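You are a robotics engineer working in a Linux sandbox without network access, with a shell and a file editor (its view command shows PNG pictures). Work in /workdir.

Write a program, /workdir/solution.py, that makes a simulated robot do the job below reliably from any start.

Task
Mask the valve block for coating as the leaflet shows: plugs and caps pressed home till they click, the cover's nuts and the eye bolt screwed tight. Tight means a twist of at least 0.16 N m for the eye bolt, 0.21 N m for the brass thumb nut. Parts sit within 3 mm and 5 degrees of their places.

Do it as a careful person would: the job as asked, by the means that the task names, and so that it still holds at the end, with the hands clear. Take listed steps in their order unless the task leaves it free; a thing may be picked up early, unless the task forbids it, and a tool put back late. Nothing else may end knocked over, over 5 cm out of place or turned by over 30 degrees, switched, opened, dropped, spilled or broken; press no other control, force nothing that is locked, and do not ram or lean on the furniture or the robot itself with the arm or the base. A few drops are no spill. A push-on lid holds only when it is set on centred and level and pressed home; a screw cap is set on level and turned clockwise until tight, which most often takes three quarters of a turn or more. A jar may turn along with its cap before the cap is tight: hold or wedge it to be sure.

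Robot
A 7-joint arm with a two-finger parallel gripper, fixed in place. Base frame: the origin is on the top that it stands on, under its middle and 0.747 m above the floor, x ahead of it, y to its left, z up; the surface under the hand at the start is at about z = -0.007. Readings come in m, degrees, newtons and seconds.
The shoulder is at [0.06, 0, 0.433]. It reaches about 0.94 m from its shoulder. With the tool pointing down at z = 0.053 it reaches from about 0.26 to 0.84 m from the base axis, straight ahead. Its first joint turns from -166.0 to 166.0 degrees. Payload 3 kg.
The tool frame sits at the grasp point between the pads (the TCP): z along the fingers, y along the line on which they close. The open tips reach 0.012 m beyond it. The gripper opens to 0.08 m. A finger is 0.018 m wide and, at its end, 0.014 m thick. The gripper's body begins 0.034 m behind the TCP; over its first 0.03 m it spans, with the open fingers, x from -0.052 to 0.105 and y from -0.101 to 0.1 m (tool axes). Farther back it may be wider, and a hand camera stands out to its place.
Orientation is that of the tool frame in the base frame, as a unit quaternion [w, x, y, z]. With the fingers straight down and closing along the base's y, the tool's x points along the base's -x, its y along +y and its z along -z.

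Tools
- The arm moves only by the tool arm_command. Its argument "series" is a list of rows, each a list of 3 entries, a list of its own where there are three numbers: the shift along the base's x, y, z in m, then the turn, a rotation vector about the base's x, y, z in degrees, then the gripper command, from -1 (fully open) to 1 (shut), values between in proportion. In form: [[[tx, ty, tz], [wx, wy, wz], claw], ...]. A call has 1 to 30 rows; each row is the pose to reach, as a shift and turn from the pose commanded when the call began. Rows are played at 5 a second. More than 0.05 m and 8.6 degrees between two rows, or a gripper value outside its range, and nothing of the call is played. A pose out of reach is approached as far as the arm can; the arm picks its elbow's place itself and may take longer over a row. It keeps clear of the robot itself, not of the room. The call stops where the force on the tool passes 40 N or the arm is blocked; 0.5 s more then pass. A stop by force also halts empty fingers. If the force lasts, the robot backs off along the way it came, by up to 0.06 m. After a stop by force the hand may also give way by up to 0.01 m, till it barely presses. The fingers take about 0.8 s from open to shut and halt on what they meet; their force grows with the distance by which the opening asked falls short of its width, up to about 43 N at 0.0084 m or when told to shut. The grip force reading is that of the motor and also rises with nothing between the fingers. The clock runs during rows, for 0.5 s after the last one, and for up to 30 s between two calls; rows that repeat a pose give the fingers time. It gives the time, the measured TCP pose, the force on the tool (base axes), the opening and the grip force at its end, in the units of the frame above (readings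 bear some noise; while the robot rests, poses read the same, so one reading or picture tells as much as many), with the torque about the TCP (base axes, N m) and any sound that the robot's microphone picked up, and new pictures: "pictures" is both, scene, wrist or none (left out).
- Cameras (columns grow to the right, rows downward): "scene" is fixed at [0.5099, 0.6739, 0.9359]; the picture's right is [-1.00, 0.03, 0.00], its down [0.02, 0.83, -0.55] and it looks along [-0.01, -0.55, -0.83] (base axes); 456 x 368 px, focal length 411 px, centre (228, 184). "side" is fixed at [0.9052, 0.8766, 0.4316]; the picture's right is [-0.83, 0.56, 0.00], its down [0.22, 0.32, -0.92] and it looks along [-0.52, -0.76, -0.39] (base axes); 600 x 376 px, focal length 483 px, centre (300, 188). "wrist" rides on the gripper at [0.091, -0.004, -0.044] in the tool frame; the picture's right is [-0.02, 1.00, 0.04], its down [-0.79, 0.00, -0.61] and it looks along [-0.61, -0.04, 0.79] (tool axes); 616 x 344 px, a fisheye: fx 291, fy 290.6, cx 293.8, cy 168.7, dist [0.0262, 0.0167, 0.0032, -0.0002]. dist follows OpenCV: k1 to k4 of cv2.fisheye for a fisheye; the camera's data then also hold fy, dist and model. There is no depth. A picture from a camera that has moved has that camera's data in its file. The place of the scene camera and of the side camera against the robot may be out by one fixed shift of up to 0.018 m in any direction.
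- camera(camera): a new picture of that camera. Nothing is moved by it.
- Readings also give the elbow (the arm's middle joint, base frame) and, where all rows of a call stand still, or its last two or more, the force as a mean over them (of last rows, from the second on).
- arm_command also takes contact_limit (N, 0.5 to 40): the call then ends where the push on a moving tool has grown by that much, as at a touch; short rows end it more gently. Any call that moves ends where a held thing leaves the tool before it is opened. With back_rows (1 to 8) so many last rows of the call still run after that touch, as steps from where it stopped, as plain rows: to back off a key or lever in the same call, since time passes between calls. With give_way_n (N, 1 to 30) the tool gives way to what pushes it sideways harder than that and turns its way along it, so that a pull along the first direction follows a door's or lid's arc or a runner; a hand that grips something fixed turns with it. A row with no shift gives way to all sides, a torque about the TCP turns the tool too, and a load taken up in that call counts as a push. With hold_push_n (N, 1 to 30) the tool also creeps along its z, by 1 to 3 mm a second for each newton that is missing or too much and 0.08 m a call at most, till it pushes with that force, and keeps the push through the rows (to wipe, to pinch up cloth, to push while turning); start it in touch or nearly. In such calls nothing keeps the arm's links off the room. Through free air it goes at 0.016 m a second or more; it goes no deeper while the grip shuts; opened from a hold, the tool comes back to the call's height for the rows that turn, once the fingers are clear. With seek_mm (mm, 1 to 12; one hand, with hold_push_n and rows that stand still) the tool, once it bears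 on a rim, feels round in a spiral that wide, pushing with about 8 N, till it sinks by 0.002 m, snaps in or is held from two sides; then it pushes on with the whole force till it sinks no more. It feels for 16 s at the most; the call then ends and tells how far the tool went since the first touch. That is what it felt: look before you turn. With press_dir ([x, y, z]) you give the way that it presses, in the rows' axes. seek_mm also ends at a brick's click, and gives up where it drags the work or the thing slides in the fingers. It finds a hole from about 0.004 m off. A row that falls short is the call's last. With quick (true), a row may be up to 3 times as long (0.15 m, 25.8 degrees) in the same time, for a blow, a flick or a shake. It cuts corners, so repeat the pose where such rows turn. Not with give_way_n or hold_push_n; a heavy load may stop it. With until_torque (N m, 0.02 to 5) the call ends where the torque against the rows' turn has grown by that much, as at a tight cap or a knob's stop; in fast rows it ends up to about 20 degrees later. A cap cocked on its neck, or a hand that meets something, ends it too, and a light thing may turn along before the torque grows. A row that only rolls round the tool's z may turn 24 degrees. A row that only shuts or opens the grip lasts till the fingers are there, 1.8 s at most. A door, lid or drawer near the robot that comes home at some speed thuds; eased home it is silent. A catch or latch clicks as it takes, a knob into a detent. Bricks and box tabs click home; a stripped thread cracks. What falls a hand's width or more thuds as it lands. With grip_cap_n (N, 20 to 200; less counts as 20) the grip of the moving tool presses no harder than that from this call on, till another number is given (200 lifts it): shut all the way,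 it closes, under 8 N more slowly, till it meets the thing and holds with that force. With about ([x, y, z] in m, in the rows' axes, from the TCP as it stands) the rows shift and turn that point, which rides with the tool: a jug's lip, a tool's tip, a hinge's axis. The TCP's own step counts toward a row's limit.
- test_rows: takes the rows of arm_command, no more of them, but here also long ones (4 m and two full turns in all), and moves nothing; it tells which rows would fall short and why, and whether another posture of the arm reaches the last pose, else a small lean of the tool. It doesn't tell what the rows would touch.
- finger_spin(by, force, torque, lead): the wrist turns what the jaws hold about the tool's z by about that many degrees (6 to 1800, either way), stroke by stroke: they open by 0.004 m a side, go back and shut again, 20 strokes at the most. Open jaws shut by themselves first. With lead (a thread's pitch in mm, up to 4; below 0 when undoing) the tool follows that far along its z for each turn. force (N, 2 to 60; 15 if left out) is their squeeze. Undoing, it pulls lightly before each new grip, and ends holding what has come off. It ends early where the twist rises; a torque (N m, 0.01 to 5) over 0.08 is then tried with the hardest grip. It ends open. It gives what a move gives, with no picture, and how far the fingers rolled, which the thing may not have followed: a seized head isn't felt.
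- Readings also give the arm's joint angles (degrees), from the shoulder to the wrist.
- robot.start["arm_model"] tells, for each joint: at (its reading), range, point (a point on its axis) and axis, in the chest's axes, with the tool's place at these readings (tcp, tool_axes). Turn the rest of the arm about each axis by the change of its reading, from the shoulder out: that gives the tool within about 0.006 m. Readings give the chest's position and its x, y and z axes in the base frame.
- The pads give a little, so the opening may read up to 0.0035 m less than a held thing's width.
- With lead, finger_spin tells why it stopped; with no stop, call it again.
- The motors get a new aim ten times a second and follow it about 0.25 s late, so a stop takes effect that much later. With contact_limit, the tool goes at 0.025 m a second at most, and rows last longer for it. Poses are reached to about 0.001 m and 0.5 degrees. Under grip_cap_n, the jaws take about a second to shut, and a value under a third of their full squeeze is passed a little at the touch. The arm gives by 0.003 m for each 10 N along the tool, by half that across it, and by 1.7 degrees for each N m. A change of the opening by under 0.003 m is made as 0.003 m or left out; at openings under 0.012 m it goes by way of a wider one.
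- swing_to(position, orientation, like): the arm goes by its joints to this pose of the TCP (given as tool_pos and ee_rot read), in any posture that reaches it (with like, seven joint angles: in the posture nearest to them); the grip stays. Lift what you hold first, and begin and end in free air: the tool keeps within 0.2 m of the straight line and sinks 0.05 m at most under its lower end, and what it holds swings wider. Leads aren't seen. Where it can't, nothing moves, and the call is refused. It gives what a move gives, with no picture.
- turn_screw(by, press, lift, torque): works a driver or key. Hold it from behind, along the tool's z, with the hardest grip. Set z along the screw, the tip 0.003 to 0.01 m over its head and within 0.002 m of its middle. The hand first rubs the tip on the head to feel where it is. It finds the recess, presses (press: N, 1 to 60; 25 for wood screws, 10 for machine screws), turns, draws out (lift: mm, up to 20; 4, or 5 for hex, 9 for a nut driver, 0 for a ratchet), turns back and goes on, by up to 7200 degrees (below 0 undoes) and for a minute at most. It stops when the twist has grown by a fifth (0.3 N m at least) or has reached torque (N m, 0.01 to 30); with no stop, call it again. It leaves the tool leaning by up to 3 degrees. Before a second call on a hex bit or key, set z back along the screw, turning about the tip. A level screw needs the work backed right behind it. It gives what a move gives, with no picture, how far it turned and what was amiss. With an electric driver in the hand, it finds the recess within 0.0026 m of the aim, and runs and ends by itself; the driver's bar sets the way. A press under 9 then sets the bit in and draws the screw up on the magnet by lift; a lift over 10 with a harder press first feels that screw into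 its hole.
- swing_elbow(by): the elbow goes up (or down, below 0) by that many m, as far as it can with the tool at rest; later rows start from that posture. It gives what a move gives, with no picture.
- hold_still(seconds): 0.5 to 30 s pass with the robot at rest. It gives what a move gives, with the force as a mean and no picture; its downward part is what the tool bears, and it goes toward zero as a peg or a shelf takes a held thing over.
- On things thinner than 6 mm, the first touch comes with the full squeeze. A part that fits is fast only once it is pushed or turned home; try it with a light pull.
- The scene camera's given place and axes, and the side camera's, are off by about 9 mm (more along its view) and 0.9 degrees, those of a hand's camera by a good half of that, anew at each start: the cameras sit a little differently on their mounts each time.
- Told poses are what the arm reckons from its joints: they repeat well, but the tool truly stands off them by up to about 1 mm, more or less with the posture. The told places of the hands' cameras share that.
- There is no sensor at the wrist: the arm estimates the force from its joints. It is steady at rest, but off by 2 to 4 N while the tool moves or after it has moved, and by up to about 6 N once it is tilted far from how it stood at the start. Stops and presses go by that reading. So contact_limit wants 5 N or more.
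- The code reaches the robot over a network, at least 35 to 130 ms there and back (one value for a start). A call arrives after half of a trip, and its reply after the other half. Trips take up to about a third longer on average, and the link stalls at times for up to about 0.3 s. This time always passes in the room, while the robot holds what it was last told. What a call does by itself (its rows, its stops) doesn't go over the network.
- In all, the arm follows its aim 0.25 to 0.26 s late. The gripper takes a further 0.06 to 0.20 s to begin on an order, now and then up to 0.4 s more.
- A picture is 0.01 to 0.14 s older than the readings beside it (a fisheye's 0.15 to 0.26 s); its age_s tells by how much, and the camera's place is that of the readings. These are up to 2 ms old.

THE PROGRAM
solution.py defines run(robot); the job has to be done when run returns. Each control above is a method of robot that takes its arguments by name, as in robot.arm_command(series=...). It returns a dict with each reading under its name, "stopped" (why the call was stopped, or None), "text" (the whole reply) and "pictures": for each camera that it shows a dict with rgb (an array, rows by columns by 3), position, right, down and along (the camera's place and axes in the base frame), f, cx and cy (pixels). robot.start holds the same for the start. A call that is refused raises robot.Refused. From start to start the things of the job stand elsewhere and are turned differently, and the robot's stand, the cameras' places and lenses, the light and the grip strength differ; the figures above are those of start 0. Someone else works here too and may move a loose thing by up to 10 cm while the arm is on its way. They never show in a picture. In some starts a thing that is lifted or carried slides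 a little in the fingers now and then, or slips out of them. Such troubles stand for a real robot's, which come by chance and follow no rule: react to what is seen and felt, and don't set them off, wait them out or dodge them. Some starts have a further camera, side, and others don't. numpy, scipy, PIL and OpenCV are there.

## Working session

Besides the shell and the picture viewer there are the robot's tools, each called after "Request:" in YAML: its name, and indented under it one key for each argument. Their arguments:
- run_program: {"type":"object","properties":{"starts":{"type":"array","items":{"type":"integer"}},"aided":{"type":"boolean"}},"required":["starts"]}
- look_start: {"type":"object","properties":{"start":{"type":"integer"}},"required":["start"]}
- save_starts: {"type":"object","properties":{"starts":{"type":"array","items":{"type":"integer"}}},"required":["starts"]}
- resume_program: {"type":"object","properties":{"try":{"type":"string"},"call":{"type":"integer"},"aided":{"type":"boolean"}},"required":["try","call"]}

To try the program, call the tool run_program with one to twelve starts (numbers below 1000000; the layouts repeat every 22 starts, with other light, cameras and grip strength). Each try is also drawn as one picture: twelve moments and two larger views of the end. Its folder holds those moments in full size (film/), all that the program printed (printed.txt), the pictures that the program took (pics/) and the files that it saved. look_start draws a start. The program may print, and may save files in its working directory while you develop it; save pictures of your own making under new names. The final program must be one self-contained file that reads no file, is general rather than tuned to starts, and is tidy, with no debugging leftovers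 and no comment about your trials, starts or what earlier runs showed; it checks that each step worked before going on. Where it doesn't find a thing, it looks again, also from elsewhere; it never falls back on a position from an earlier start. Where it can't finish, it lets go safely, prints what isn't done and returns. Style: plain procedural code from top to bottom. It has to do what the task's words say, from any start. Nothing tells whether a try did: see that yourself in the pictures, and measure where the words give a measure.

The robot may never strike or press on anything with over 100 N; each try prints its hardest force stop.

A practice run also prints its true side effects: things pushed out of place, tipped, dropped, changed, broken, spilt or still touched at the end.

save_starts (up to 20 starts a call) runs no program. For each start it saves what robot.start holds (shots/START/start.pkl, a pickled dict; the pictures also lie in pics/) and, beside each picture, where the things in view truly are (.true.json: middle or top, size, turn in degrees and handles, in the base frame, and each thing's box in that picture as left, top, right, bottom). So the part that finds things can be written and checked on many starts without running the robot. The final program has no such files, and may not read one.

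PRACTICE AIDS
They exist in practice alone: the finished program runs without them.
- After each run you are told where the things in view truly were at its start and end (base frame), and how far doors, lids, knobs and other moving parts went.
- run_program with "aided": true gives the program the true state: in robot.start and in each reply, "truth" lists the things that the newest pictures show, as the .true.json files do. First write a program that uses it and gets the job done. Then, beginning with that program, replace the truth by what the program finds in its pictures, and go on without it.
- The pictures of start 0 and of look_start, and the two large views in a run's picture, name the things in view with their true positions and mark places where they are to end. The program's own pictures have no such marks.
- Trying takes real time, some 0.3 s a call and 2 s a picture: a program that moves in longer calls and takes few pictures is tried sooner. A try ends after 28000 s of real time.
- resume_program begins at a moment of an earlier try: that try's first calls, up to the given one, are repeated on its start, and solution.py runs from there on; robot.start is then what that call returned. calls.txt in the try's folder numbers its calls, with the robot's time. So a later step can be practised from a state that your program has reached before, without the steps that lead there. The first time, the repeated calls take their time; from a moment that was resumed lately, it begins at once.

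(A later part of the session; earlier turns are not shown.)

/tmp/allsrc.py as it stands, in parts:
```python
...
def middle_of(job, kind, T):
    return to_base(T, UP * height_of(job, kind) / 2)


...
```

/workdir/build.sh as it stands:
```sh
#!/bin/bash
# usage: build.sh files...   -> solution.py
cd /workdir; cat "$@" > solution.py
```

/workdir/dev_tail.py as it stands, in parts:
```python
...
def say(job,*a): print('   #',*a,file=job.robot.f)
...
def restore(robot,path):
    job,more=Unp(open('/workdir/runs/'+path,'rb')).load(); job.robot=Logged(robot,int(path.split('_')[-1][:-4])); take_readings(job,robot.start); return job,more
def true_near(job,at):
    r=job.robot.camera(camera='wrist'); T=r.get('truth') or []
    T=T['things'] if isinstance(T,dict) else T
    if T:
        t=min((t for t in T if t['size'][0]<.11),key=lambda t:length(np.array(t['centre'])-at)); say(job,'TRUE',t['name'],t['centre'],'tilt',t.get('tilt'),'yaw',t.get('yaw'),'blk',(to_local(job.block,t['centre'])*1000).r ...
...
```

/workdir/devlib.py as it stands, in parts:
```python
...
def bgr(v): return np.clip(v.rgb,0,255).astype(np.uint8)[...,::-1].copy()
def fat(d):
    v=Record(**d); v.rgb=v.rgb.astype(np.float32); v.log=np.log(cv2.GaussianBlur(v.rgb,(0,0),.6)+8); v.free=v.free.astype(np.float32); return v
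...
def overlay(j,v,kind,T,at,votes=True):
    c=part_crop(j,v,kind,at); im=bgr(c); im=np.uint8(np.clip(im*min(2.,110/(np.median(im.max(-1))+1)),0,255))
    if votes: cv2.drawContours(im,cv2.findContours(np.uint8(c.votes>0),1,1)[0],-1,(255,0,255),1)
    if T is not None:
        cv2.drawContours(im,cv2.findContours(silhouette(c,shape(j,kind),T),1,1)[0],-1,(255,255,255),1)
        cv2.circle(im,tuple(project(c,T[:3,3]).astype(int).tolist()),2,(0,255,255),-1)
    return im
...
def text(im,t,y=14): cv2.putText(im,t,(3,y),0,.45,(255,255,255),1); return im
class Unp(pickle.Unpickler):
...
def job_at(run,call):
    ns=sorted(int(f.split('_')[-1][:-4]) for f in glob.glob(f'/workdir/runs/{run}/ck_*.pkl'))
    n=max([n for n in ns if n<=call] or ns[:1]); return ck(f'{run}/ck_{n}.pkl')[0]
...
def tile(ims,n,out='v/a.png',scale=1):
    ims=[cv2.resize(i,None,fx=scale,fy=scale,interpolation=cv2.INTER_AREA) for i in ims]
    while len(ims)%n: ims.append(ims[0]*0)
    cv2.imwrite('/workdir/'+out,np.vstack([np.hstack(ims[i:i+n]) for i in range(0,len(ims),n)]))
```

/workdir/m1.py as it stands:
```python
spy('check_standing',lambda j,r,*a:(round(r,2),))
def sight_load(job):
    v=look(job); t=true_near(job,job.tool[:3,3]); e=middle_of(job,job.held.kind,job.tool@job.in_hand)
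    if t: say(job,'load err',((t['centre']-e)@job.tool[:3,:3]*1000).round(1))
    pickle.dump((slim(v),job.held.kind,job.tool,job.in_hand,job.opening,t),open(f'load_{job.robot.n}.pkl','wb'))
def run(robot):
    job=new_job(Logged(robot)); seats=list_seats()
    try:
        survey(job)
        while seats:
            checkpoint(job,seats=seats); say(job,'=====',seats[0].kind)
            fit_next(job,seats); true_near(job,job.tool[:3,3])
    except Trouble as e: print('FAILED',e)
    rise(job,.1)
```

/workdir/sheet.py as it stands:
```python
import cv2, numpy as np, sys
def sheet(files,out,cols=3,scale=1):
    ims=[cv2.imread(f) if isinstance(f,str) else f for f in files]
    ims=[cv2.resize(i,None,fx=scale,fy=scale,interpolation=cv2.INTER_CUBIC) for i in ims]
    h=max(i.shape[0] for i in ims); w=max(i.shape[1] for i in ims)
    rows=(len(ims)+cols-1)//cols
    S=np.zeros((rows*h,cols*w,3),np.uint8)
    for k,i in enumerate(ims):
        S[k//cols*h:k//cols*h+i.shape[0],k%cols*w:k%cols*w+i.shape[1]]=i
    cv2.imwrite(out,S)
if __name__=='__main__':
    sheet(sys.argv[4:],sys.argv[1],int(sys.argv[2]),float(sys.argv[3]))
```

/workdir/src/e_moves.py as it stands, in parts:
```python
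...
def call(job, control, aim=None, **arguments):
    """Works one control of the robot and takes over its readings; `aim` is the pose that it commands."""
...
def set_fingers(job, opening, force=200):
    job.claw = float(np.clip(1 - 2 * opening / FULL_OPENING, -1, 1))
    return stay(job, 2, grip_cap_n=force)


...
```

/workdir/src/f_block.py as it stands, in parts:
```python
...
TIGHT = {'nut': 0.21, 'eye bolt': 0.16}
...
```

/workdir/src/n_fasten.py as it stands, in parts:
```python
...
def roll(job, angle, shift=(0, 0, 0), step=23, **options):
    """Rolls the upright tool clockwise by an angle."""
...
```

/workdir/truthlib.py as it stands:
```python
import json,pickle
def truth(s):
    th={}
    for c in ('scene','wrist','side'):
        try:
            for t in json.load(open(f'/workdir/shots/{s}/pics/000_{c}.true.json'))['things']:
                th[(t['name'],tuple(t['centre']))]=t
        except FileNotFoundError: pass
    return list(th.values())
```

View /workdir/start0/pics/000_scene.png

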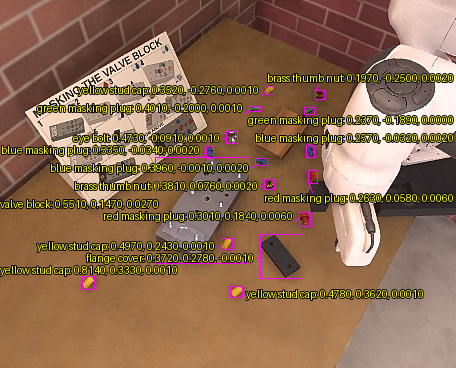

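```bash
cd /workdir && ls runs/036_start0 runs/027_start0 | head -80; cat devlib.py V.py; nproc; free -g; tail -40 runs/036_start0/log.txt | cut -c1-220
```

```text
runs/027_start0:
calls.txt
ck_112.pkl
ck_149.pkl
ck_213.pkl
ck_273.pkl
ck_345.pkl
ck_384.pkl
ck_39.pkl
ck_441.pkl
ck_538.pkl
ck_679.pkl
film
film.png
load_135.pkl
load_199.pkl
load_259.pkl
load_319.pkl
load_368.pkl
load_427.pkl
load_513.pkl
load_560.pkl
load_611.pkl
load_660.pkl
load_722.pkl
load_800.pkl
load_86.pkl
log.txt
pics
printed.txt
solution.py

runs/036_start0:
calls.txt
ck_138.pkl
ck_140.pkl
ck_233.pkl
ck_235.pkl
ck_350.pkl
ck_39.pkl
ck_60.pkl
film
film.png
load_186.pkl
load_277.pkl
load_56.pkl
load_91.pkl
log.txt
pics
printed.txt
solution.py
import glob,pickle,sys,time,os,json
import numpy as np, cv2
from sheet import sheet
from truthlib import truth
np.set_printoptions(precision=4,suppress=True,linewidth=200)
_src=''.join(open(f).read() for f in sorted(glob.glob('/workdir/src/*.py')))
open('/tmp/allsrc.py','w').write(_src)
exec(compile(_src,'/tmp/allsrc.py','exec'))
def rpose(r): return pose(Rotation.from_quat(r['ee_rot'],scalar_first=True).as_matrix(),r['tool_pos'])
def lookout(s):
    st,log=pickle.load(open(glob.glob(f'/workdir/runs/00[5-7]_start{s}/log.pkl')[0],'rb'))
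    vs=[]
    for r,p in log:
        v=make_view(p); blank_hand(v,inverse(rpose(r))@v.told,.08,25); vs.append(v)
    return vs
def show(log): return np.clip(np.exp(log)-8,0,255).astype(np.uint8)[...,::-1].copy()
def gray(a,lo,hi): return cv2.cvtColor(np.clip((a-lo)/(hi-lo)*255,0,255).astype(np.uint8),cv2.COLOR_GRAY2BGR)
def pic(f):
    p=json.load(open(f.replace('.png','.json'))); p['rgb']=cv2.imread(f)[...,::-1]
    for k in('position','right','down','along','dist'):
        if k in p:p[k]=np.array(p[k])
    return make_view(p)
def drawbox(im,v,b,col=(0,255,0)):
    import itertools
    C=np.array(list(itertools.product((-1,1),repeat=3)))
    for a in C:
        for c in C:
            if (a!=c).sum()==1:
                P=to_base(b.T,np.linspace(a,c,8)*b.half); cv2.polylines(im,[np.round(project(v,P)*8).astype(np.int32)],False,col,1,cv2.LINE_AA,3)
def bgr(v): return np.clip(v.rgb,0,255).astype(np.uint8)[...,::-1].copy()
def fat(d):
    v=Record(**d); v.rgb=v.rgb.astype(np.float32); v.log=np.log(cv2.GaussianBlur(v.rgb,(0,0),.6)+8); v.free=v.free.astype(np.float32); return v
def loadrun(d):
    job,views,close=pickle.load(open(d+'/log.pkl','rb'))
    return job,[fat(v) for v in views],[(p,fat(a),fat(b)) for p,a,b in close]
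def overlay(j,v,kind,T,at,votes=True):
    c=part_crop(j,v,kind,at); im=bgr(c); im=np.uint8(np.clip(im*min(2.,110/(np.median(im.max(-1))+1)),0,255))
    if votes: cv2.drawContours(im,cv2.findContours(np.uint8(c.votes>0),1,1)[0],-1,(255,0,255),1)
    if T is not None:
        cv2.drawContours(im,cv2.findContours(silhouette(c,shape(j,kind),T),1,1)[0],-1,(255,255,255),1)
        cv2.circle(im,tuple(project(c,T[:3,3]).astype(int).tolist()),2,(0,255,255),-1)
    return im
NAMES={'red':'red','blu':'blue','gre':'green','yel':'cap','bra':'nut','eye':'eye bolt','fla':'cover'}
def text(im,t,y=14): cv2.putText(im,t,(3,y),0,.45,(255,255,255),1); return im
class Unp(pickle.Unpickler):
    def find_class(s,m,n): return Record if n in('Record','SimpleNamespace') else super().find_class(m,n)
def ck(p): return Unp(open('/workdir/runs/'+p,'rb')).load()
def job_at(run,call):
    ns=sorted(int(f.split('_')[-1][:-4]) for f in glob.glob(f'/workdir/runs/{run}/ck_*.pkl'))
    n=max([n for n in ns if n<=call] or ns[:1]); return ck(f'{run}/ck_{n}.pkl')[0]
def view_at(run,call,j=None,opening=.03):
    """first picture taken at or after this call"""
    calls=[int(l.split()[0].rstrip(':.')) for l in open(f'/workdir/runs/{run}/calls.txt') if 'camera' in l]
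    fs=sorted((f for f in glob.glob(f'/workdir/runs/{run}/pics/*_wrist.png') if not os.path.basename(f).startswith('000')),key=lambda f:int(os.path.basename(f).split('_')[0]))
    assert len(fs)==len(calls),(len(fs),len(calls))
    k=next(i for i,c in enumerate(calls) if c>=call); v=pic(fs[k]); v.call=calls[k]
    if j: v.T=v.told@j.camera_fix; blank_hand(v,j.mount@j.camera_fix,opening,5)
    return v
def tile(ims,n,out='v/a.png',scale=1):
    ims=[cv2.resize(i,None,fx=scale,fy=scale,interpolation=cv2.INTER_AREA) for i in ims]
    while len(ims)%n: ims.append(ims[0]*0)
    cv2.imwrite('/workdir/'+out,np.vstack([np.hstack(ims[i:i+n]) for i in range(0,len(ims),n)]))
# V.py run:call ...  -> v/a.png
from devlib import *
ims=[]
for a in sys.argv[1:]:
    if ':' in a: run,a=a.split(':')
    v=view_at(run,int(a)); ims.append(text(bgr(v),f'{run} {v.call}'))
tile(ims,min(len(ims),2 if len(ims)<5 else 3),scale=1 if len(ims)<5 else .75)
2
               total        used        free      shared  buff/cache   available
Mem:               3           0           3           0           0           3
Swap:              0           0           0
321 474.1 arm_c {'rows': (8, [0.0, 0.0, 0.6], 180.0, -0.07)} [0.5679, 0.1704, 0.0691] F [0.4, 1.2, -1.0] M -0.04 o 0.043 0.1
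322 477.0 arm_c {'grip_cap_n': 20, 'rows': (2, [0, 0, 0], 0.0, 1.0)} [0.5681, 0.1701, 0.0689] F [0.0, 1.5, -0.7] M -0.01 o 0.007 33.8
323 479.6 arm_c {'until_torque': 0.35, 'rows': (8, [-0.0, -0.0, -0.6], 180.0, 1.0)} [0.5683, 0.169, 0.0686] F [-3.2, -3.7, -0.7] M 0.07 o 0.007 33.7
324 480.9 arm_c {'grip_cap_n': 200, 'rows': (2, [0, 0, 0], 0.0, -0.07)} [0.5686, 0.1699, 0.0685] F [-1.3, 0.2, -1.2] M 0.11 o 0.043 0.1
   # twist -0.04 1549.0
   # TRUE eye bolt [0.568, 0.17, 0.048] tilt 0 yaw 101.0 blk [-29.4   3.4  16.6]
326 483.1 arm_c {'rows': (8, [0.0, 0.0, 0.6], 180.0, -0.07)} [0.5683, 0.1697, 0.0688] F [-0.9, -0.5, -1.5] M -0.07 o 0.043 0.0
327 486.0 arm_c {'grip_cap_n': 20, 'rows': (2, [0, 0, 0], 0.0, 1.0)} [0.5682, 0.1693, 0.069] F [-1.7, -2.5, -0.9] M -0.06 o 0.007 34.5
328 489.4 arm_c {'until_torque': 0.35, 'rows': (8, [-0.0, -0.0, -0.6], 180.0, 1.0)} [0.5683, 0.1698, 0.0685] F [-1.9, 0.0, -1.7] M 0.0 o 0.007 34.2
329 490.7 arm_c {'grip_cap_n': 200, 'rows': (2, [0, 0, 0], 0.0, -0.07)} [0.5683, 0.1698, 0.0685] F [-1.9, -0.3, -2.0] M 0.04 o 0.043 0.1
   # twist -0.04 1729.0
   # TRUE eye bolt [0.568, 0.17, 0.047] tilt 0 yaw -79.0 blk [-29.4   3.4  15.6]
331 493.0 arm_c {'rows': (8, [0.0, 0.0, 0.6], 180.0, -0.07)} [0.5679, 0.1699, 0.0699] F [-0.4, -0.9, -0.8] M 0.1 o 0.043 0.0
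332 496.0 arm_c {'grip_cap_n': 20, 'rows': (2, [0, 0, 0], 0.0, 1.0)} [0.568, 0.1698, 0.069] F [-1.4, -0.5, -0.7] M 0.1 o 0.007 34.8
333 498.5 arm_c {'until_torque': 0.35, 'rows': (8, [-0.0, -0.0, -0.6], 180.0, 1.0)} [0.5683, 0.1694, 0.0685] F [-1.4, -1.2, -1.0] M 0.16 o 0.007 34.1
334 499.9 arm_c {'grip_cap_n': 200, 'rows': (2, [0, 0, 0], 0.0, -0.07)} [0.5684, 0.1696, 0.0686] F [-1.7, 0.0, -1.4] M 0.14 o 0.043 0.1
   # twist 0.02 1909.0
   # TRUE eye bolt [0.568, 0.17, 0.047] tilt 0 yaw 101.0 blk [-29.4   3.4  15.6]
336 502.0 arm_c {'rows': (8, [0.0, 0.0, 0.6], 180.0, -0.07)} [0.5685, 0.1704, 0.069] F [-0.9, 1.3, -2.2] M 0.14 o 0.043 0.1
337 505.0 arm_c {'grip_cap_n': 20, 'rows': (2, [0, 0, 0], 0.0, 1.0)} [0.5681, 0.1695, 0.0687] F [-1.2, 0.8, -1.4] M 0.09 o 0.007 34.9
338 507.1 arm_c {'until_torque': 0.35, 'rows': (8, [-0.0, -0.0, -0.6], 180.0, 1.0)} [0.5682, 0.1695, 0.0682] F [-2.3, 0.1, -1.4] M 0.07 o 0.007 35.1
339 508.4 arm_c {'grip_cap_n': 200, 'rows': (2, [0, 0, 0], 0.0, -0.07)} [0.5682, 0.1694, 0.0682] F [-2.0, 0.8, -1.7] M 0.13 o 0.043 0.0
   # twist -0.06 2089.0
   # TRUE eye bolt [0.568, 0.17, 0.046] tilt 0 yaw -79.0 blk [-29.4   3.4  14.6]
341 510.8 arm_c {'rows': (8, [0.0, 0.0, 0.6], 180.0, -0.07)} [0.5682, 0.1693, 0.0688] F [-0.9, 0.2, -0.9] M -0.03 o 0.043 0.1
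342 513.7 arm_c {'grip_cap_n': 20, 'rows': (2, [0, 0, 0], 0.0, 1.0)} [0.5681, 0.1693, 0.0688] F [-1.6, -0.1, -1.2] M 0.0 o 0.007 34.6
343 516.2 arm_c {'until_torque': 0.35, 'rows': (8, [-0.0, -0.0, -0.6], 180.0, 1.0)} [0.5683, 0.1695, 0.0685] F [-0.3, 0.0, -0.6] M 0.15 o 0.007 34.8
344 517.6 arm_c {'grip_cap_n': 200, 'rows': (2, [0, 0, 0], 0.0, -0.07)} [0.5683, 0.1695, 0.0685] F [-0.3, -0.1, -0.7] M 0.17 o 0.043 0.0
   # twist -0.02 2269.0
   # TRUE eye bolt [0.568, 0.17, 0.046] tilt 0 yaw 101.0 blk [-29.4   3.4  14.6]
346 519.9 arm_c {'rows': (8, [0.0, 0.0, 0.6], 180.0, -0.07)} [0.5684, 0.1699, 0.0696] F [-1.5, 0.6, -1.2] M 0.04 o 0.043 0.0
347 522.9 arm_c {'grip_cap_n': 20, 'rows': (2, [0, 0, 0], 0.0, 1.0)} [0.5683, 0.1697, 0.0693] F [-1.4, 0.4, -1.0] M 0.06 o 0.007 35.2
348 525.6 arm_c {'until_torque': 0.35, 'rows': (8, [-0.0, -0.0, -0.6], 180.0, 1.0)} [0.5689, 0.1695, 0.069] F [-1.0, 0.5, -2.5] M 0.34 o 0.0073 17.3 stopped in row 6: the torque grew by the amount asked; the commanded po
349 526.9 arm_c {'grip_cap_n': 200, 'rows': (2, [0, 0, 0], 0.0, -0.07)} [0.5688, 0.1696, 0.0689] F [-1.5, 0.5, -2.5] M 0.1 o 0.0424 0.0
   # twist 0.24 2449.0
   # TRUE eye bolt [0.568, 0.17, 0.045] tilt 0 yaw -14.0 blk [-29.4   3.4  13.6]
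   # checkpoint 350
351 528.3 arm_c {'rows': (4, [0.0, 0.0, 40.0], 0.0, -0.07)} [0.5683, 0.1694, 0.1086] F [-1.8, 0.2, -2.7] M 0.02 o 0.0424 0.0
   # TRUE eye bolt [0.568, 0.17, 0.045] tilt 0 yaw -14.0 blk [-29.4   3.4  13.6]
353 530.7 arm_c {'rows': (9, [0.0, 0.0, 100.0], 0.0, -0.07)} [0.5683, 0.1687, 0.209] F [-1.2, -0.2, -1.5] M 0.02 o 0.0424 0.2
```

```bash
cd /workdir && sed -i 1,5d m1.py && cat > m3.py <<'EOF'
def run(robot):
    job,m=restore(robot,'036_start0/ck_233.pkl'); part,way=m['part'],m['way']
    true_near(job,part.at)
    for step in (23,23,23,8,8,23):
        roll(job,-69,way.T[:3,3]-job.aim[:3,3])
        a=set_fingers(job,0)
        b=roll(job,69,step=step+.1)
        c=set_fingers(job,way.opening)
        say(job,step,a['wrist_torque'][2],b['wrist_torque'][2],c['wrist_torque'][2]); true_near(job,part.at)
    roll(job,-100,way.T[:3,3]-job.aim[:3,3])
    r=call(job,'finger_spin',by=90,force=40,torque=0.3,lead=1.25); print(r['text']); true_near(job,part.at)
    r=call(job,'finger_spin',by=90,force=40,torque=0.6,lead=1.25); print(r['text']); true_near(job,part.at)
EOF
./build.sh src/*.py dev_tail.py m3.py; sed -n '/^22[0-9] /,/^235 /p' runs/036_start0/log.txt | cut -c1-200
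```

```text
220 312.8 arm_c {'grip_cap_n': 200, 'rows': (2, [0, 0, 0], 0.0, 1.0)} [0.5685, 0.2477, 0.0665] F [-1.4, 0.5, -1.0] M 0.18 o 0.0261 42.9
221 316.2 arm_c {'rows': (14, [-0.0, -0.0, -1.1], 308.0, 1.0)} [0.5686, 0.2475, 0.0657] F [-0.9, -0.4, 1.0] M 0.07 o 0.0261 43.0
222 317.3 arm_c {'grip_cap_n': 200, 'rows': (2, [0, 0, 0], 0.0, 0.12)} [0.5686, 0.2474, 0.0656] F [-0.8, -0.4, 0.5] M 0.09 o 0.0351 0.1
   # twist -0.02 1784.0
   # TRUE brass thumb nut [0.569, 0.248, 0.06] tilt 0 yaw 142.0 blk [-97.5 -34.7  28.6]
224 320.7 arm_c {'rows': (14, [0.0, 0.0, 1.1], 308.0, 0.12)} [0.5684, 0.2472, 0.0664] F [-0.7, -0.7, -0.7] M 0.09 o 0.0351 0.1
225 321.8 arm_c {'grip_cap_n': 200, 'rows': (2, [0, 0, 0], 0.0, 1.0)} [0.5684, 0.2472, 0.0663] F [-1.9, -0.3, -0.8] M 0.11 o 0.0262 43.5
226 325.2 arm_c {'rows': (14, [-0.0, -0.0, -1.1], 308.0, 1.0)} [0.5687, 0.2468, 0.0653] F [-2.7, -3.1, -0.5] M 0.16 o 0.0262 43.5
227 326.3 arm_c {'grip_cap_n': 200, 'rows': (2, [0, 0, 0], 0.0, 0.12)} [0.5687, 0.2477, 0.0651] F [-2.4, -0.9, -1.4] M 0.13 o 0.0352 0.0
   # twist 0.03 2092.0
   # TRUE brass thumb nut [0.569, 0.248, 0.059] tilt 0 yaw -166.0 blk [-97.5 -34.7  27.6]
229 329.7 arm_c {'rows': (14, [0.0, 0.0, 1.1], 308.0, 0.12)} [0.568, 0.2472, 0.0669] F [-0.5, 0.4, -1.4] M -0.06 o 0.0352 0.1
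230 331.0 arm_c {'grip_cap_n': 200, 'rows': (2, [0, 0, 0], 0.0, 1.0)} [0.5681, 0.2471, 0.0667] F [-0.6, 0.4, -1.6] M -0.07 o 0.0258 42.9
231 334.4 arm_c {'rows': (14, [-0.0, -0.0, -1.1], 308.0, 1.0)} [0.5687, 0.247, 0.0657] F [-2.4, -0.8, -0.2] M 0.17 o 0.0256 42.7
232 335.5 arm_c {'grip_cap_n': 200, 'rows': (2, [0, 0, 0], 0.0, 0.12)} [0.5688, 0.2469, 0.0657] F [-0.6, 0.1, -1.5] M 0.08 o 0.0357 0.1
   # twist 0.09 2400.0
   # TRUE brass thumb nut [0.569, 0.248, 0.058] tilt 0 yaw -115.0 blk [-97.5 -34.7  26.6]
   # checkpoint 233
234 336.9 arm_c {'rows': (4, [0.0, 0.0, 40.0], 0.0, 0.12)} [0.5678, 0.2472, 0.1058] F [-0.8, -0.1, -0.8] M 0.09 o 0.0357 0.1
   # TRUE brass thumb nut [0.569, 0.248, 0.058] tilt 0 yaw -115.0 blk [-97.5 -34.7  26.6]
   # checkpoint 235
   # ===== eye bolt
236 340.3 swing {'q': [22, 29, -21, 132, -2, 34, -37], 'dq': 1, 'err': 0.6} [0.5275, -0.0344, 0.1277] F [-0.5, 2.0, -1.3] M 0.06 o 0.0357 0.1
237 341.2 swing {'q': [18, 37, -18, 131, -3, 29, -36], 'dq': 0, 'err': 0.7} [0.5115, -0.0475, 0.0715] F [-2.0, 1.3, -0.7] M 0.11 o 0.0357 0.1
   # likeliest 1 eye bolt 0.83 tilt 101 [0.473, -0.09, 0.001]
240 346.2 swing {'q': [-9, 31, -2, 139, 50, 26, -159], 'dq': 1, 'err': 0.5} [0.4643, -0.0773, 0.0744] F [-1.5, -0.5, -1.4] M -0.01 o 0.0357 0.1
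   # likeliest 2 eye bolt 0.8 tilt 101 [0.473, -0.089, 0.001]
   # inspect
243 348.9 arm_c {'grip_cap_n': 200, 'rows': (2, [0, 0, 0], 0.0, -0.02)} [0.4643, -0.0774, 0.0744] F [-1.0, -0.6, -1.3] M -0.01 o 0.0406 0.0
244 350.2 swing {'q': [-6, 37, -1, 142, 30, 2, -134], 'dq': 4, 'err': 0.4} [0.4737, -0.0972, 0.046] F [0.2, -0.1, 0.5] M 0.03 o 0.0406 0.0
   # refit 0.79 [-0.3  1.5 -2. ]
247 352.1 arm_c {'rows': (1, [-0.6, 1.5, -15.0], 2.0, -0.02)} [0.4732, -0.0954, 0.0308] F [-0.6, 0.8, -2.1] M 0.09 o 0.0406 0.0
248 354.0 arm_c {'contact_limit': 9, 'rows': (7, [0.0, 0.0, -25.0], 0.0, -0.02)} [0.4732, -0.0952, 0.0065] F [-1.0, -0.8, -2.9] M 0.19 o 0.0406 0.0
249 355.5 arm_c {'grip_cap_n': 20, 'rows': (2, [0, 0, 0], 0.0, 1.0)} [0.4731, -0.0952, 0.0065] F [-0.9, -0.7, -2.8] M 0.2 o 0.0327 20.7
250 356.9 arm_c {'rows': (4, [0.0, 0.0, 40.0], 0.0, 1.0)} [0.4732, -0.0954, 0.0464] F [-0.7, 0.5, -1.2] M -0.06 o 0.0327 21.1
   # pick
251 359.0 swing {'q': [3, 18, 7, 153, 31, 4, -121], 'dq': 2, 'err': 0.6} [0.4725, 0.0411, 0.1406] F [-0.7, -0.5, -3.0] M -0.07 o 0.0327 20.8
252 361.5 swing {'q': [22, 38, 6, 138, -43, 5, -186], 'dq': 3, 'err': 0.2} [0.4122, 0.2579, 0.0469] F [-1.1, -0.5, -0.2] M -0.04 o 0.0327 20.5
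253 364.2 arm_c {'contact_limit': 7, 'rows': (11, [0.0, 0.0, -40.0], 0.0, 1.0)} [0.4119, 0.2583, 0.0077] F [-0.9, -0.1, -0.3] M 0.16 o 0.0327 21.2
254 365.3 arm_c {'grip_cap_n': 200, 'rows': (2, [0, 0, 0], 0.0, -0.04)} [0.4118, 0.2583, 0.0074] F [-0.8, -0.1, 0.1] M 0.17 o 0.0417 0.0
255 366.7 arm_c {'rows': (4, [0.0, 0.0, 40.0], 0.0, -0.04)} [0.4124, 0.2574, 0.047] F [-1.6, 0.2, -1.0] M 0.09 o 0.0417 0.0
   # lay_down
   # shift_part
256 369.5 swing {'q': [30, 37, 6, 134, -42, 19, -102], 'dq': 1, 'err': 0.6} [0.4056, 0.28, 0.0533] F [-1.5, 0.1, -0.8] M -0.04 o 0.0417 0.1
257 372.1 swing {'q': [40, 35, 4, 131, -38, 31, -21], 'dq': 0, 'err': 0.4} [0.3936, 0.3048, 0.0696] F [-1.9, 0.8, 0.1] M 0.24 o 0.0417 0.0
   # likeliest 1 eye bolt 0.82 tilt 101 [0.411, 0.254, 0.001]
260 377.2 swing {'q': [36, 33, 5, 135, -49, 38, -149], 'dq': 3, 'err': 0.4} [0.3875, 0.2522, 0.0726] F [-0.4, 0.1, -0.9] M 0.12 o 0.0417 0.1
   # likeliest 2 eye bolt 0.82 tilt 101 [0.411, 0.254, 0.001]
   # inspect
263 379.6 arm_c {'grip_cap_n': 200, 'rows': (2, [0, 0, 0], 0.0, -0.24)} [0.3876, 0.2522, 0.0726] F [-0.4, 0.2, -1.0] M 0.11 o 0.0496 0.0
264 382.1 swing {'q': [36, 40, 7, 124, -40, 50, -78], 'dq': 0, 'err': 0.8} [0.4096, 0.2572, 0.0594] F [-1.4, 1.8, -0.1] M 0.32 o 0.0496 0.1
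265 384.5 swing {'q': [38, 46, 6, 114, -30, 61, -9], 'dq': 0, 'err': 0.7} [0.4142, 0.2657, 0.0489] F [-1.8, 1.1, -0.4] M 0.28 o 0.0496 0.0
   # refit 0.82 [0.1 1.  0.5]
268 386.3 arm_c {'rows': (1, [0.0, 1.0, -15.0], 0.5, -0.24)} [0.4132, 0.2657, 0.0337] F [-1.2, 1.0, 0.4] M 0.22 o 0.0496 0.0
269 388.3 arm_c {'contact_limit': 9, 'rows': (7, [0.0, 0.0, -25.0], 0.0, -0.24)} [0.4133, 0.2667, 0.0091] F [-0.7, 0.9, 0.2] M 0.33 o 0.0496 0.1
270 390.2 arm_c {'grip_cap_n': 20, 'rows': (2, [0, 0, 0], 0.0, 1.0)} [0.4133, 0.2667, 0.009] F [-0.6, 0.9, 0.4] M 0.32 o 0.0325 20.6
271 391.5 arm_c {'rows': (4, [0.0, 0.0, 40.0], 0.0, 1.0)} [0.4134, 0.2662, 0.0491] F [-2.1, 1.1, 0.0] M 0.33 o 0.0325 20.7
   # pick
272 394.7 swing {'q': [15, 5, 1, 135, 0, 40, -79], 'dq': 0, 'err': 0.9} [0.5486, 0.1365, 0.2931] F [-0.3, 0.0, -1.5] M 0.2 o 0.0325 20.6
273 397.4 swing {'q': [-8, 50, 12, 103, 44, 70, -150], 'dq': 0, 'err': 0.4} [0.5739, 0.1606, 0.1026] F [-1.3, 1.9, -2.6] M 0.12 o 0.0325 20.4
274 398.4 arm_c {'rows': (2, [0.0, 0.0, -28.5], 0.0, 1.0)} [0.5736, 0.1606, 0.074] F [-1.7, 2.3, -3.1] M 0.2 o 0.0325 20.2
   # TRUE eye bolt [0.568, 0.17, 0.064] tilt 0 yaw -150.0 blk [-29.4   3.4  32.6]
   # load err [-0.4 -0.   0.1] 0 0.0325 20.6
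278 401.4 arm_c {'contact_limit': 8, 'rows': (6, [0.0, 0.0, -11.5], 0.0, 1.0)} [0.5734, 0.1606, 0.0643] F [-2.5, 1.5, 0.7] M 0.17 o 0.0325 20.8
279 402.9 arm_c {'grip_cap_n': 200, 'rows': (2, [0, 0, 0], 0.0, -0.04)} [0.5734, 0.1606, 0.0642] F [-1.0, 1.8, -3.0] M 0.18 o 0.0415 0.1
280 404.2 arm_c {'rows': (4, [0.0, 0.0, 40.0], 0.0, -0.04)} [0.573, 0.1613, 0.1028] F [-0.9, 2.0, -3.4] M 0.01 o 0.0415 0.1
   # set_in None
281 406.5 swing {'q': [7, 36, 12, 106, -14, 30, -182], 'dq': 0, 'err': 1.0} [0.7029, 0.2094, 0.2096] F [-0.7, -1.1, -1.2] M 0.27 o 0.0415 0.1
282 407.9 swing {'q': [5, 34, 11, 127, -17, 20, -179], 'dq': 1, 'err': 1.0} [0.5674, 0.1695, 0.1086] F [-0.5, -0.3, -1.4] M 0.12 o 0.0415 0.1
283 408.8 arm_c {'grip_cap_n': 200, 'rows': (2, [0, 0, 0], 0.0, -0.07)} [0.5682, 0.1697, 0.1089] F [-0.6, -0.1, -1.5] M 0.11 o 0.0415 0.0
286 412.6 arm_c {'contact_limit': 8, 'rows': (11, [0.0, 0.0, -40.0], 0.0, -0.07)} [0.5682, 0.1699, 0.069] F [-0.9, 0.1, -0.6] M 0.18 o 0.0415 0.1
287 415.4 arm_c {'grip_cap_n': 20, 'rows': (2, [0, 0, 0], 0.0, 1.0)} [0.5684, 0.1698, 0.069] F [-0.4, -0.6, -0.6] M 0.19 o 0.0072 22.8
288 418.5 arm_c {'until_torque': 0.35, 'rows': (13, [-0.0, -0.0, -1.0], 289.0, 1.0)} [0.5679, 0.1698, 0.0681] F [-1.7, 0.3, -1.3] M 0.03 o 0.0072 22.7
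289 419.8 arm_c {'grip_cap_n': 200, 'rows': (2, [0, 0, 0], 0.0, -0.07)} [0.5679, 0.1698, 0.0681] F [-1.2, 0.4, -1.4] M 0.05 o 0.0432 0.0
   # twist -0.02 289.0
   # TRUE eye bolt [0.568, 0.17, 0.052] tilt 0 yaw -79.0 blk [-29.4   3.4  20.6]
291 422.0 arm_c {'rows': (8, [0.0, 0.0, 1.0], 180.0, -0.07)} [0.5685, 0.17, 0.0691] F [-2.0, 1.9, -1.2] M 0.03 o 0.0432 0.1
292 424.9 arm_c {'grip_cap_n': 20, 'rows': (2, [0, 0, 0], 0.0, 1.0)} [0.568, 0.1699, 0.0693] F [-1.9, 1.4, -1.0] M 0.08 o 0.007 34.5
293 427.1 arm_c {'until_torque': 0.35, 'rows': (8, [-0.0, -0.0, -0.6], 180.0, 1.0)} [0.5687, 0.1691, 0.0687] F [-2.2, -2.4, -0.1] M 0.05 o 0.007 34.2
294 428.4 arm_c {'grip_cap_n': 200, 'rows': (2, [0, 0, 0], 0.0, -0.07)} [0.5683, 0.1701, 0.0687] F [-1.1, 0.5, -0.9] M 0.03 o 0.043 0.0
   # twist 0.02 469.0
   # TRUE eye bolt [0.568, 0.17, 0.052] tilt 0 yaw 100.0 blk [-29.4   3.4  20.6]
296 430.8 arm_c {'rows': (8, [0.0, 0.0, 0.6], 180.0, -0.07)} [0.5685, 0.1699, 0.0696] F [-1.3, 1.0, -1.4] M 0.07 o 0.043 0.1
297 433.7 arm_c {'grip_cap_n': 20, 'rows': (2, [0, 0, 0], 0.0, 1.0)} [0.5681, 0.1699, 0.0695] F [-1.3, 0.8, -1.1] M 0.05 o 0.007 34.5
298 435.8 arm_c {'until_torque': 0.35, 'rows': (8, [-0.0, -0.0, -0.6], 180.0, 1.0)} [0.5684, 0.1692, 0.0688] F [-1.4, -1.8, -0.9] M -0.02 o 0.007 34.2
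299 437.2 arm_c {'grip_cap_n': 200, 'rows': (2, [0, 0, 0], 0.0, -0.07)} [0.5684, 0.1702, 0.0688] F [0.4, 0.3, -1.0] M -0.05 o 0.043 0.1
   # twist 0.03 649.0
   # TRUE eye bolt [0.568, 0.17, 0.051] tilt 0 yaw -80.0 blk [-29.4   3.4  19.6]
301 439.4 arm_c {'rows': (8, [0.0, 0.0, 0.6], 180.0, -0.07)} [0.5688, 0.1702, 0.0693] F [0.4, 0.1, -1.3] M -0.06 o 0.043 0.0
302 442.3 arm_c {'grip_cap_n': 20, 'rows': (2, [0, 0, 0], 0.0, 1.0)} [0.5681, 0.17, 0.0693] F [-0.6, 0.2, -0.9] M 0.02 o 0.007 34.3
303 444.4 arm_c {'until_torque': 0.35, 'rows': (8, [-0.0, -0.0, -0.6], 180.0, 1.0)} [0.5682, 0.1691, 0.0688] F [-0.6, -1.5, -0.6] M 0.0 o 0.007 33.6
304 445.8 arm_c {'grip_cap_n': 200, 'rows': (2, [0, 0, 0], 0.0, -0.07)} [0.5682, 0.1702, 0.0688] F [-0.1, -0.4, -0.2] M -0.01 o 0.043 0.1
   # twist 0.01 829.0
   # TRUE eye bolt [0.568, 0.17, 0.05] tilt 0 yaw 101.0 blk [-29.4   3.4  18.6]
306 448.1 arm_c {'rows': (8, [0.0, 0.0, 0.6], 180.0, -0.07)} [0.5686, 0.1695, 0.0693] F [0.4, -0.2, -0.1] M 0.1 o 0.043 0.0
307 451.1 arm_c {'grip_cap_n': 20, 'rows': (2, [0, 0, 0], 0.0, 1.0)} [0.5681, 0.1699, 0.0688] F [-0.2, 0.0, -0.2] M 0.09 o 0.007 35.0
308 453.2 arm_c {'until_torque': 0.35, 'rows': (8, [-0.0, -0.0, -0.6], 180.0, 1.0)} [0.5682, 0.1693, 0.0682] F [-1.4, -2.7, -0.5] M 0.09 o 0.007 34.6
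309 454.5 arm_c {'grip_cap_n': 200, 'rows': (2, [0, 0, 0], 0.0, -0.07)} [0.5684, 0.1695, 0.0684] F [-0.9, -1.5, -1.6] M 0.22 o 0.043 0.1
   # twist -0.13 1009.0
   # TRUE eye bolt [0.568, 0.17, 0.05] tilt 0 yaw -79.0 blk [-29.4   3.4  18.6]
311 456.7 arm_c {'rows': (8, [0.0, 0.0, 0.6], 180.0, -0.07)} [0.5682, 0.1698, 0.069] F [-1.6, -0.1, -0.8] M 0.13 o 0.043 0.1
312 459.7 arm_c {'grip_cap_n': 20, 'rows': (2, [0, 0, 0], 0.0, 1.0)} [0.5681, 0.1695, 0.069] F [-2.0, 0.2, -1.7] M 0.1 o 0.007 34.6
313 461.8 arm_c {'until_torque': 0.35, 'rows': (8, [-0.0, -0.0, -0.6], 180.0, 1.0)} [0.5682, 0.1694, 0.0685] F [-0.9, -0.6, -1.4] M 0.09 o 0.007 34.9
314 463.1 arm_c {'grip_cap_n': 200, 'rows': (2, [0, 0, 0], 0.0, -0.07)} [0.5682, 0.1694, 0.0685] F [-0.7, 0.1, -1.1] M 0.11 o 0.043 0.1
   # twist -0.02 1189.0
   # TRUE eye bolt [0.568, 0.17, 0.049] tilt 0 yaw 101.0 blk [-29.4   3.4  17.6]
316 465.5 arm_c {'rows': (8, [0.0, 0.0, 0.6], 180.0, -0.07)} [0.5679, 0.1699, 0.0695] F [0.2, 0.7, -1.8] M 0.06 o 0.043 0.0
317 468.4 arm_c {'grip_cap_n': 20, 'rows': (2, [0, 0, 0], 0.0, 1.0)} [0.5679, 0.17, 0.0693] F [0.1, 0.8, -1.9] M 0.07 o 0.007 35.3
318 470.6 arm_c {'until_torque': 0.35, 'rows': (8, [-0.0, -0.0, -0.6], 180.0, 1.0)} [0.5682, 0.1693, 0.0689] F [-1.4, -1.1, -0.7] M 0.09 o 0.007 34.7
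319 471.9 arm_c {'grip_cap_n': 200, 'rows': (2, [0, 0, 0], 0.0, -0.07)} [0.5683, 0.1697, 0.0689] F [-0.9, 1.8, -1.2] M 0.07 o 0.043 0.1
   # twist 0.02 1369.0
   # TRUE eye bolt [0.568, 0.17, 0.049] tilt 0 yaw -80.0 blk [-29.4   3.4  17.6]
321 474.1 arm_c {'rows': (8, [0.0, 0.0, 0.6], 180.0, -0.07)} [0.5679, 0.1704, 0.0691] F [0.4, 1.2, -1.0] M -0.04 o 0.043 0.1
322 477.0 arm_c {'grip_cap_n': 20, 'rows': (2, [0, 0, 0], 0.0, 1.0)} [0.5681, 0.1701, 0.0689] F [0.0, 1.5, -0.7] M -0.01 o 0.007 33.8
323 479.6 arm_c {'until_torque': 0.35, 'rows': (8, [-0.0, -0.0, -0.6], 180.0, 1.0)} [0.5683, 0.169, 0.0686] F [-3.2, -3.7, -0.7] M 0.07 o 0.007 33.7
324 480.9 arm_c {'grip_cap_n': 200, 'rows': (2, [0, 0, 0], 0.0, -0.07)} [0.5686, 0.1699, 0.0685] F [-1.3, 0.2, -1.2] M 0.11 o 0.043 0.1
   # twist -0.04 1549.0
   # TRUE eye bolt [0.568, 0.17, 0.048] tilt 0 yaw 101.0 blk [-29.4   3.4  16.6]
326 483.1 arm_c {'rows': (8, [0.0, 0.0, 0.6], 180.0, -0.07)} [0.5683, 0.1697, 0.0688] F [-0.9, -0.5, -1.5] M -0.07 o 0.043 0.0
327 486.0 arm_c {'grip_cap_n': 20, 'rows': (2, [0, 0, 0], 0.0, 1.0)} [0.5682, 0.1693, 0.069] F [-1.7, -2.5, -0.9] M -0.06 o 0.007 34.5
328 489.4 arm_c {'until_torque': 0.35, 'rows': (8, [-0.0, -0.0, -0.6], 180.0, 1.0)} [0.5683, 0.1698, 0.0685] F [-1.9, 0.0, -1.7] M 0.0 o 0.007 34.2
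329 490.7 arm_c {'grip_cap_n': 200, 'rows': (2, [0, 0, 0], 0.0, -0.07)} [0.5683, 0.1698, 0.0685] F [-1.9, -0.3, -2.0] M 0.04 o 0.043 0.1
   # twist -0.04 1729.0
   # TRUE eye bolt [0.568, 0.17, 0.047] tilt 0 yaw -79.0 blk [-29.4   3.4  15.6]
331 493.0 arm_c {'rows': (8, [0.0, 0.0, 0.6], 180.0, -0.07)} [0.5679, 0.1699, 0.0699] F [-0.4, -0.9, -0.8] M 0.1 o 0.043 0.0
332 496.0 arm_c {'grip_cap_n': 20, 'rows': (2, [0, 0, 0], 0.0, 1.0)} [0.568, 0.1698, 0.069] F [-1.4, -0.5, -0.7] M 0.1 o 0.007 34.8
333 498.5 arm_c {'until_torque': 0.35, 'rows': (8, [-0.0, -0.0, -0.6], 180.0, 1.0)} [0.5683, 0.1694, 0.0685] F [-1.4, -1.2, -1.0] M 0.16 o 0.007 34.1
334 499.9 arm_c {'grip_cap_n': 200, 'rows': (2, [0, 0, 0], 0.0, -0.07)} [0.5684, 0.1696, 0.0686] F [-1.7, 0.0, -1.4] M 0.14 o 0.043 0.1
   # twist 0.02 1909.0
   # TRUE eye bolt [0.568, 0.17, 0.047] tilt 0 yaw 101.0 blk [-29.4   3.4  15.6]
336 502.0 arm_c {'rows': (8, [0.0, 0.0, 0.6], 180.0, -0.07)} [0.5685, 0.1704, 0.069] F [-0.9, 1.3, -2.2] M 0.14 o 0.043 0.1
337 505.0 arm_c {'grip_cap_n': 20, 'rows': (2, [0, 0, 0], 0.0, 1.0)} [0.5681, 0.1695, 0.0687] F [-1.2, 0.8, -1.4] M 0.09 o 0.007 34.9
338 507.1 arm_c {'until_torque': 0.35, 'rows': (8, [-0.0, -0.0, -0.6], 180.0, 1.0)} [0.5682, 0.1695, 0.0682] F [-2.3, 0.1, -1.4] M 0.07 o 0.007 35.1
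339 508.4 arm_c {'grip_cap_n': 200, 'rows': (2, [0, 0, 0], 0.0, -0.07)} [0.5682, 0.1694, 0.0682] F [-2.0, 0.8, -1.7] M 0.13 o 0.043 0.0
   # twist -0.06 2089.0
   # TRUE eye bolt [0.568, 0.17, 0.046] tilt 0 yaw -79.0 blk [-29.4   3.4  14.6]
341 510.8 arm_c {'rows': (8, [0.0, 0.0, 0.6], 180.0, -0.07)} [0.5682, 0.1693, 0.0688] F [-0.9, 0.2, -0.9] M -0.03 o 0.043 0.1
342 513.7 arm_c {'grip_cap_n': 20, 'rows': (2, [0, 0, 0], 0.0, 1.0)} [0.5681, 0.1693, 0.0688] F [-1.6, -0.1, -1.2] M 0.0 o 0.007 34.6
343 516.2 arm_c {'until_torque': 0.35, 'rows': (8, [-0.0, -0.0, -0.6], 180.0, 1.0)} [0.5683, 0.1695, 0.0685] F [-0.3, 0.0, -0.6] M 0.15 o 0.007 34.8
344 517.6 arm_c {'grip_cap_n': 200, 'rows': (2, [0, 0, 0], 0.0, -0.07)} [0.5683, 0.1695, 0.0685] F [-0.3, -0.1, -0.7] M 0.17 o 0.043 0.0
   # twist -0.02 2269.0
   # TRUE eye bolt [0.568, 0.17, 0.046] tilt 0 yaw 101.0 blk [-29.4   3.4  14.6]
346 519.9 arm_c {'rows': (8, [0.0, 0.0, 0.6], 180.0, -0.07)} [0.5684, 0.1699, 0.0696] F [-1.5, 0.6, -1.2] M 0.04 o 0.043 0.0
347 522.9 arm_c {'grip_cap_n': 20, 'rows': (2, [0, 0, 0], 0.0, 1.0)} [0.5683, 0.1697, 0.0693] F [-1.4, 0.4, -1.0] M 0.06 o 0.007 35.2
348 525.6 arm_c {'until_torque': 0.35, 'rows': (8, [-0.0, -0.0, -0.6], 180.0, 1.0)} [0.5689, 0.1695, 0.069] F [-1.0, 0.5, -2.5] M 0.34 o 0.0073 17.3 stopped in row 6: the torque grew by the amount ask
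349 526.9 arm_c {'grip_cap_n': 200, 'rows': (2, [0, 0, 0], 0.0, -0.07)} [0.5688, 0.1696, 0.0689] F [-1.5, 0.5, -2.5] M 0.1 o 0.0424 0.0
   # twist 0.24 2449.0
   # TRUE eye bolt [0.568, 0.17, 0.045] tilt 0 yaw -14.0 blk [-29.4   3.4  13.6]
   # checkpoint 350
351 528.3 arm_c {'rows': (4, [0.0, 0.0, 40.0], 0.0, -0.07)} [0.5683, 0.1694, 0.1086] F [-1.8, 0.2, -2.7] M 0.02 o 0.0424 0.0
   # TRUE eye bolt [0.568, 0.17, 0.045] tilt 0 yaw -14.0 blk [-29.4   3.4  13.6]
353 530.7 arm_c {'rows': (9, [0.0, 0.0, 100.0], 0.0, -0.07)} [0.5683, 0.1687, 0.209] F [-1.2, -0.2, -1.5] M 0.02 o 0.0424 0.2
```

Request:
resume_program:
  try: "036_start0"
  call: 233
  aided: true

```text
start 0: the program ran to its end; ended at 390 s after 36 calls; force stops 0; side effects: the hand isn't clear of mk nut2; picture: runs/037_start0/film.png
truly, at the start (base frame, m): flange cover middle [0.372, 0.278, -0.001], turned -148.0 degrees; red masking plug middle [0.263, 0.058, 0.006], turned -105.0 degrees; red masking plug middle [0.301, 0.184, 0.006], turned -90.0 degrees; blue masking plug middle [0.396, -0.001, 0.002], turned -71.0 degrees; blue masking plug middle [0.535, -0.034, 0.002], turned 147.0 degrees; blue masking plug middle [0.257, -0.032, 0.002], turned 137.0 degrees; green masking plug middle [0.401, -0.2, 0.001], turned -160.0 degrees; green masking plug middle [0.237, -0.189, 0.0], turned -33.0 degrees; yellow stud cap middle [0.352, -0.276, 0.001], turned -134.0 degrees; yellow stud cap middle [0.814, 0.333, 0.001], turned 55.0 degrees; yellow stud cap middle [0.497, 0.243, 0.001], turned 54.0 degrees; yellow stud cap middle [0.478, 0.362, 0.001], turned 35.0 degrees; brass thumb nut middle [0.381, 0.076, 0.002], turned 30.0 degrees; brass thumb nut middle [0.197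, -0.25, 0.002], turned 51.0 degrees; eye bolt middle [0.473, -0.091, 0.001], turned 8.0 degrees; valve block middle [0.551, 0.147, 0.027], turned -120.0 degrees
truly, at the end (base frame, m): flange cover middle [0.598, 0.23, 0.043], turned -120.0 degrees; red masking plug middle [0.263, 0.058, 0.006], turned -105.0 degrees; red masking plug middle [0.301, 0.184, 0.006], turned -90.0 degrees; blue masking plug middle [0.396, -0.001, 0.002], turned -71.0 degrees; blue masking plug middle [0.535, -0.034, 0.002], turned 147.0 degrees; blue masking plug middle [0.257, -0.032, 0.002], turned 137.0 degrees; green masking plug middle [0.401, -0.2, 0.001], turned -160.0 degrees; yellow stud cap middle [0.352, -0.276, 0.001], turned -134.0 degrees; yellow stud cap middle [0.814, 0.333, 0.001], turned 55.0 degrees; yellow stud cap middle [0.497, 0.243, 0.001], turned 54.0 degrees; yellow stud cap middle [0.478, 0.362, 0.001], turned 35.0 degrees; brass thumb nut middle [0.629, 0.213, 0.058], turned 84.0 degrees; brass thumb nut middle [0.569, 0.247, 0.057], turned 178.0 degrees; eye bolt middle [0.473, -0.091, 0.001], turned 8.0 degrees; valve block middle [0.551, 0.147, 0.027], turned -120.0 degrees; leaflet middle [0.751, -0.063, 0.119], turned -136.0 degrees
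time_s: 380.5
tool_pos: [0.5684, 0.247, 0.067]
ee_rot: [0.0, -0.138, 0.99, 0.0]
wrist_force: [-0.7, -0.4, -0.9]
mean force: [-0.74, -0.37, -0.9]
wrist_torque: [0.0, 0.25, 0.08]
opening: 0.0405
gripper_force: 0.2
joint angles: [50.7, 46.2, -21.3, 116.2, 38.9, 24.6, -16.4]
elbow: [0.261, 0.1991, 0.596]
chest position: [0.0001, -0.0001, 0.4328]
chest axes: [[1.0, 0.0, 0.0], [0.0, 1.0, 0.0], [0.0, 0.0, 1.0]]
fingers rolled: 2.0
strokes: 2
stopped: the twist at the wrist rose to the torque asked for
time_s: 390.4
tool_pos: [0.5684, 0.2468, 0.0665]
ee_rot: [0.001, 0.603, 0.798, -0.001]
wrist_force: [-1.4, 0.1, -1.8]
mean force: [-1.51, 0.09, -1.65]
wrist_torque: [0.09, -0.03, 0.15]
opening: 0.0396
gripper_force: 0.0
joint angles: [50.2, 46.1, -20.8, 116.2, 37.9, 24.4, 74.2]
elbow: [0.2629, 0.1972, 0.596]
chest position: [0.0001, -0.0001, 0.4328]
chest axes: [[1.0, 0.0, 0.0], [0.0, 1.0, 0.0], [0.0, 0.0, 1.0]]
fingers rolled: 90.0
strokes: 2
```

```bash
cd /workdir && grep '#\|finge' runs/037_start0/log.txt | cut -c1-150
```

```text
   # TRUE brass thumb nut [0.569, 0.248, 0.058] tilt 0 yaw -115.0 blk [-97.5 -34.7  26.6]
   # 23 0.1 0.23 -0.07
   # TRUE brass thumb nut [0.569, 0.248, 0.057] tilt 0 yaw -168.0 blk [-97.5 -34.7  25.6]
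   # 23 0.11 0.48 0.07
   # TRUE brass thumb nut [0.569, 0.248, 0.057] tilt 0 yaw -171.0 blk [-97.5 -34.7  25.6]
   # 23 0.12 0.4 0.04
   # TRUE brass thumb nut [0.569, 0.247, 0.057] tilt 0 yaw -174.0 blk [-96.6 -34.2  25.6]
   # 8 0.04 0.55 0.13
   # TRUE brass thumb nut [0.569, 0.247, 0.057] tilt 0 yaw -176.0 blk [-96.6 -34.2  25.6]
   # 8 0.07 0.25 -0.05
   # TRUE brass thumb nut [0.569, 0.247, 0.057] tilt 0 yaw -178.0 blk [-96.6 -34.2  25.6]
   # 23 -0.08 0.24 -0.06
   # TRUE brass thumb nut [0.569, 0.247, 0.057] tilt 0 yaw -178.0 blk [-96.6 -34.2  25.6]
266 380.5 finge {'by': 90, 'force': 40, 'torque': 0.3, 'lead': 1.25} [0.5684, 0.247, 0.067] F [-0.7, -0.4, -0.9] M 0.08 o 0.0405 0.2 fingers rolled: 2
   # TRUE brass thumb nut [0.569, 0.247, 0.057] tilt 0 yaw -179.0 blk [-96.6 -34.2  25.6]
268 390.4 finge {'by': 90, 'force': 40, 'torque': 0.6, 'lead': 1.25} [0.5684, 0.2468, 0.0665] F [-1.4, 0.1, -1.8] M 0.15 o 0.0396 0.0 fingers rolled: 
   # TRUE brass thumb nut [0.569, 0.247, 0.057] tilt 0 yaw 178.0 blk [-96.6 -34.2  25.6]
```

```bash
cd /workdir
ls runs/*/load_*.pkl | wc -l; cat > t12.py <<'EOF'
from devlib import *
ims=[]
for f in sorted(glob.glob('runs/*/load_*.pkl')):
    run=f.split('/')[1]; n=int(f.split('_')[-1][:-4])
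    v,kind,tool,inh,op,t=Unp(open(f,'rb')).load(); v=fat(v)
    if kind!='cap': continue
    j=job_at('027_'+run.split('_')[1],n)
    T=tool@inh
    print(f,op,t and t['centre'],middle_of(j,kind,T))
    ims.append(text(overlay(j,v,kind,T,middle_of(j,kind,T)),f'{run} {n}'))
    last=v
tile(ims[:18],6)
cv2.imwrite('v/b.png',bgr(last))
EOF
python3 t12.py
```

```text
28
runs/027_start0/load_513.pkl 0.0135 [0.51, 0.155, 0.086] [0.509  0.155  0.0865]
runs/027_start0/load_560.pkl 0.0127 [0.46, 0.07, 0.086] [0.4597 0.0698 0.0869]
runs/027_start0/load_611.pkl 0.0132 [0.46, 0.07, 0.086] [0.4606 0.0697 0.0869]
runs/027_start0/load_660.pkl 0.0132 [0.46, 0.071, 0.086] [0.4599 0.0701 0.0868]
runs/027_start0/load_722.pkl 0.0132 [0.579, 0.114, 0.086] [0.5788 0.1146 0.087 ]
runs/027_start0/load_800.pkl 0.013 [0.579, 0.115, 0.087] [0.5787 0.115  0.0871]
runs/027_start7/load_495.pkl 0.0137 [0.381, 0.341, 0.09] [0.3814 0.3408 0.09  ]
runs/027_start7/load_616.pkl 0.0133 [0.4, 0.416, 0.09] [0.3995 0.4164 0.0897]
runs/027_start7/load_657.pkl 0.0133 [0.491, 0.394, 0.088] [0.4926 0.394  0.0891]
```

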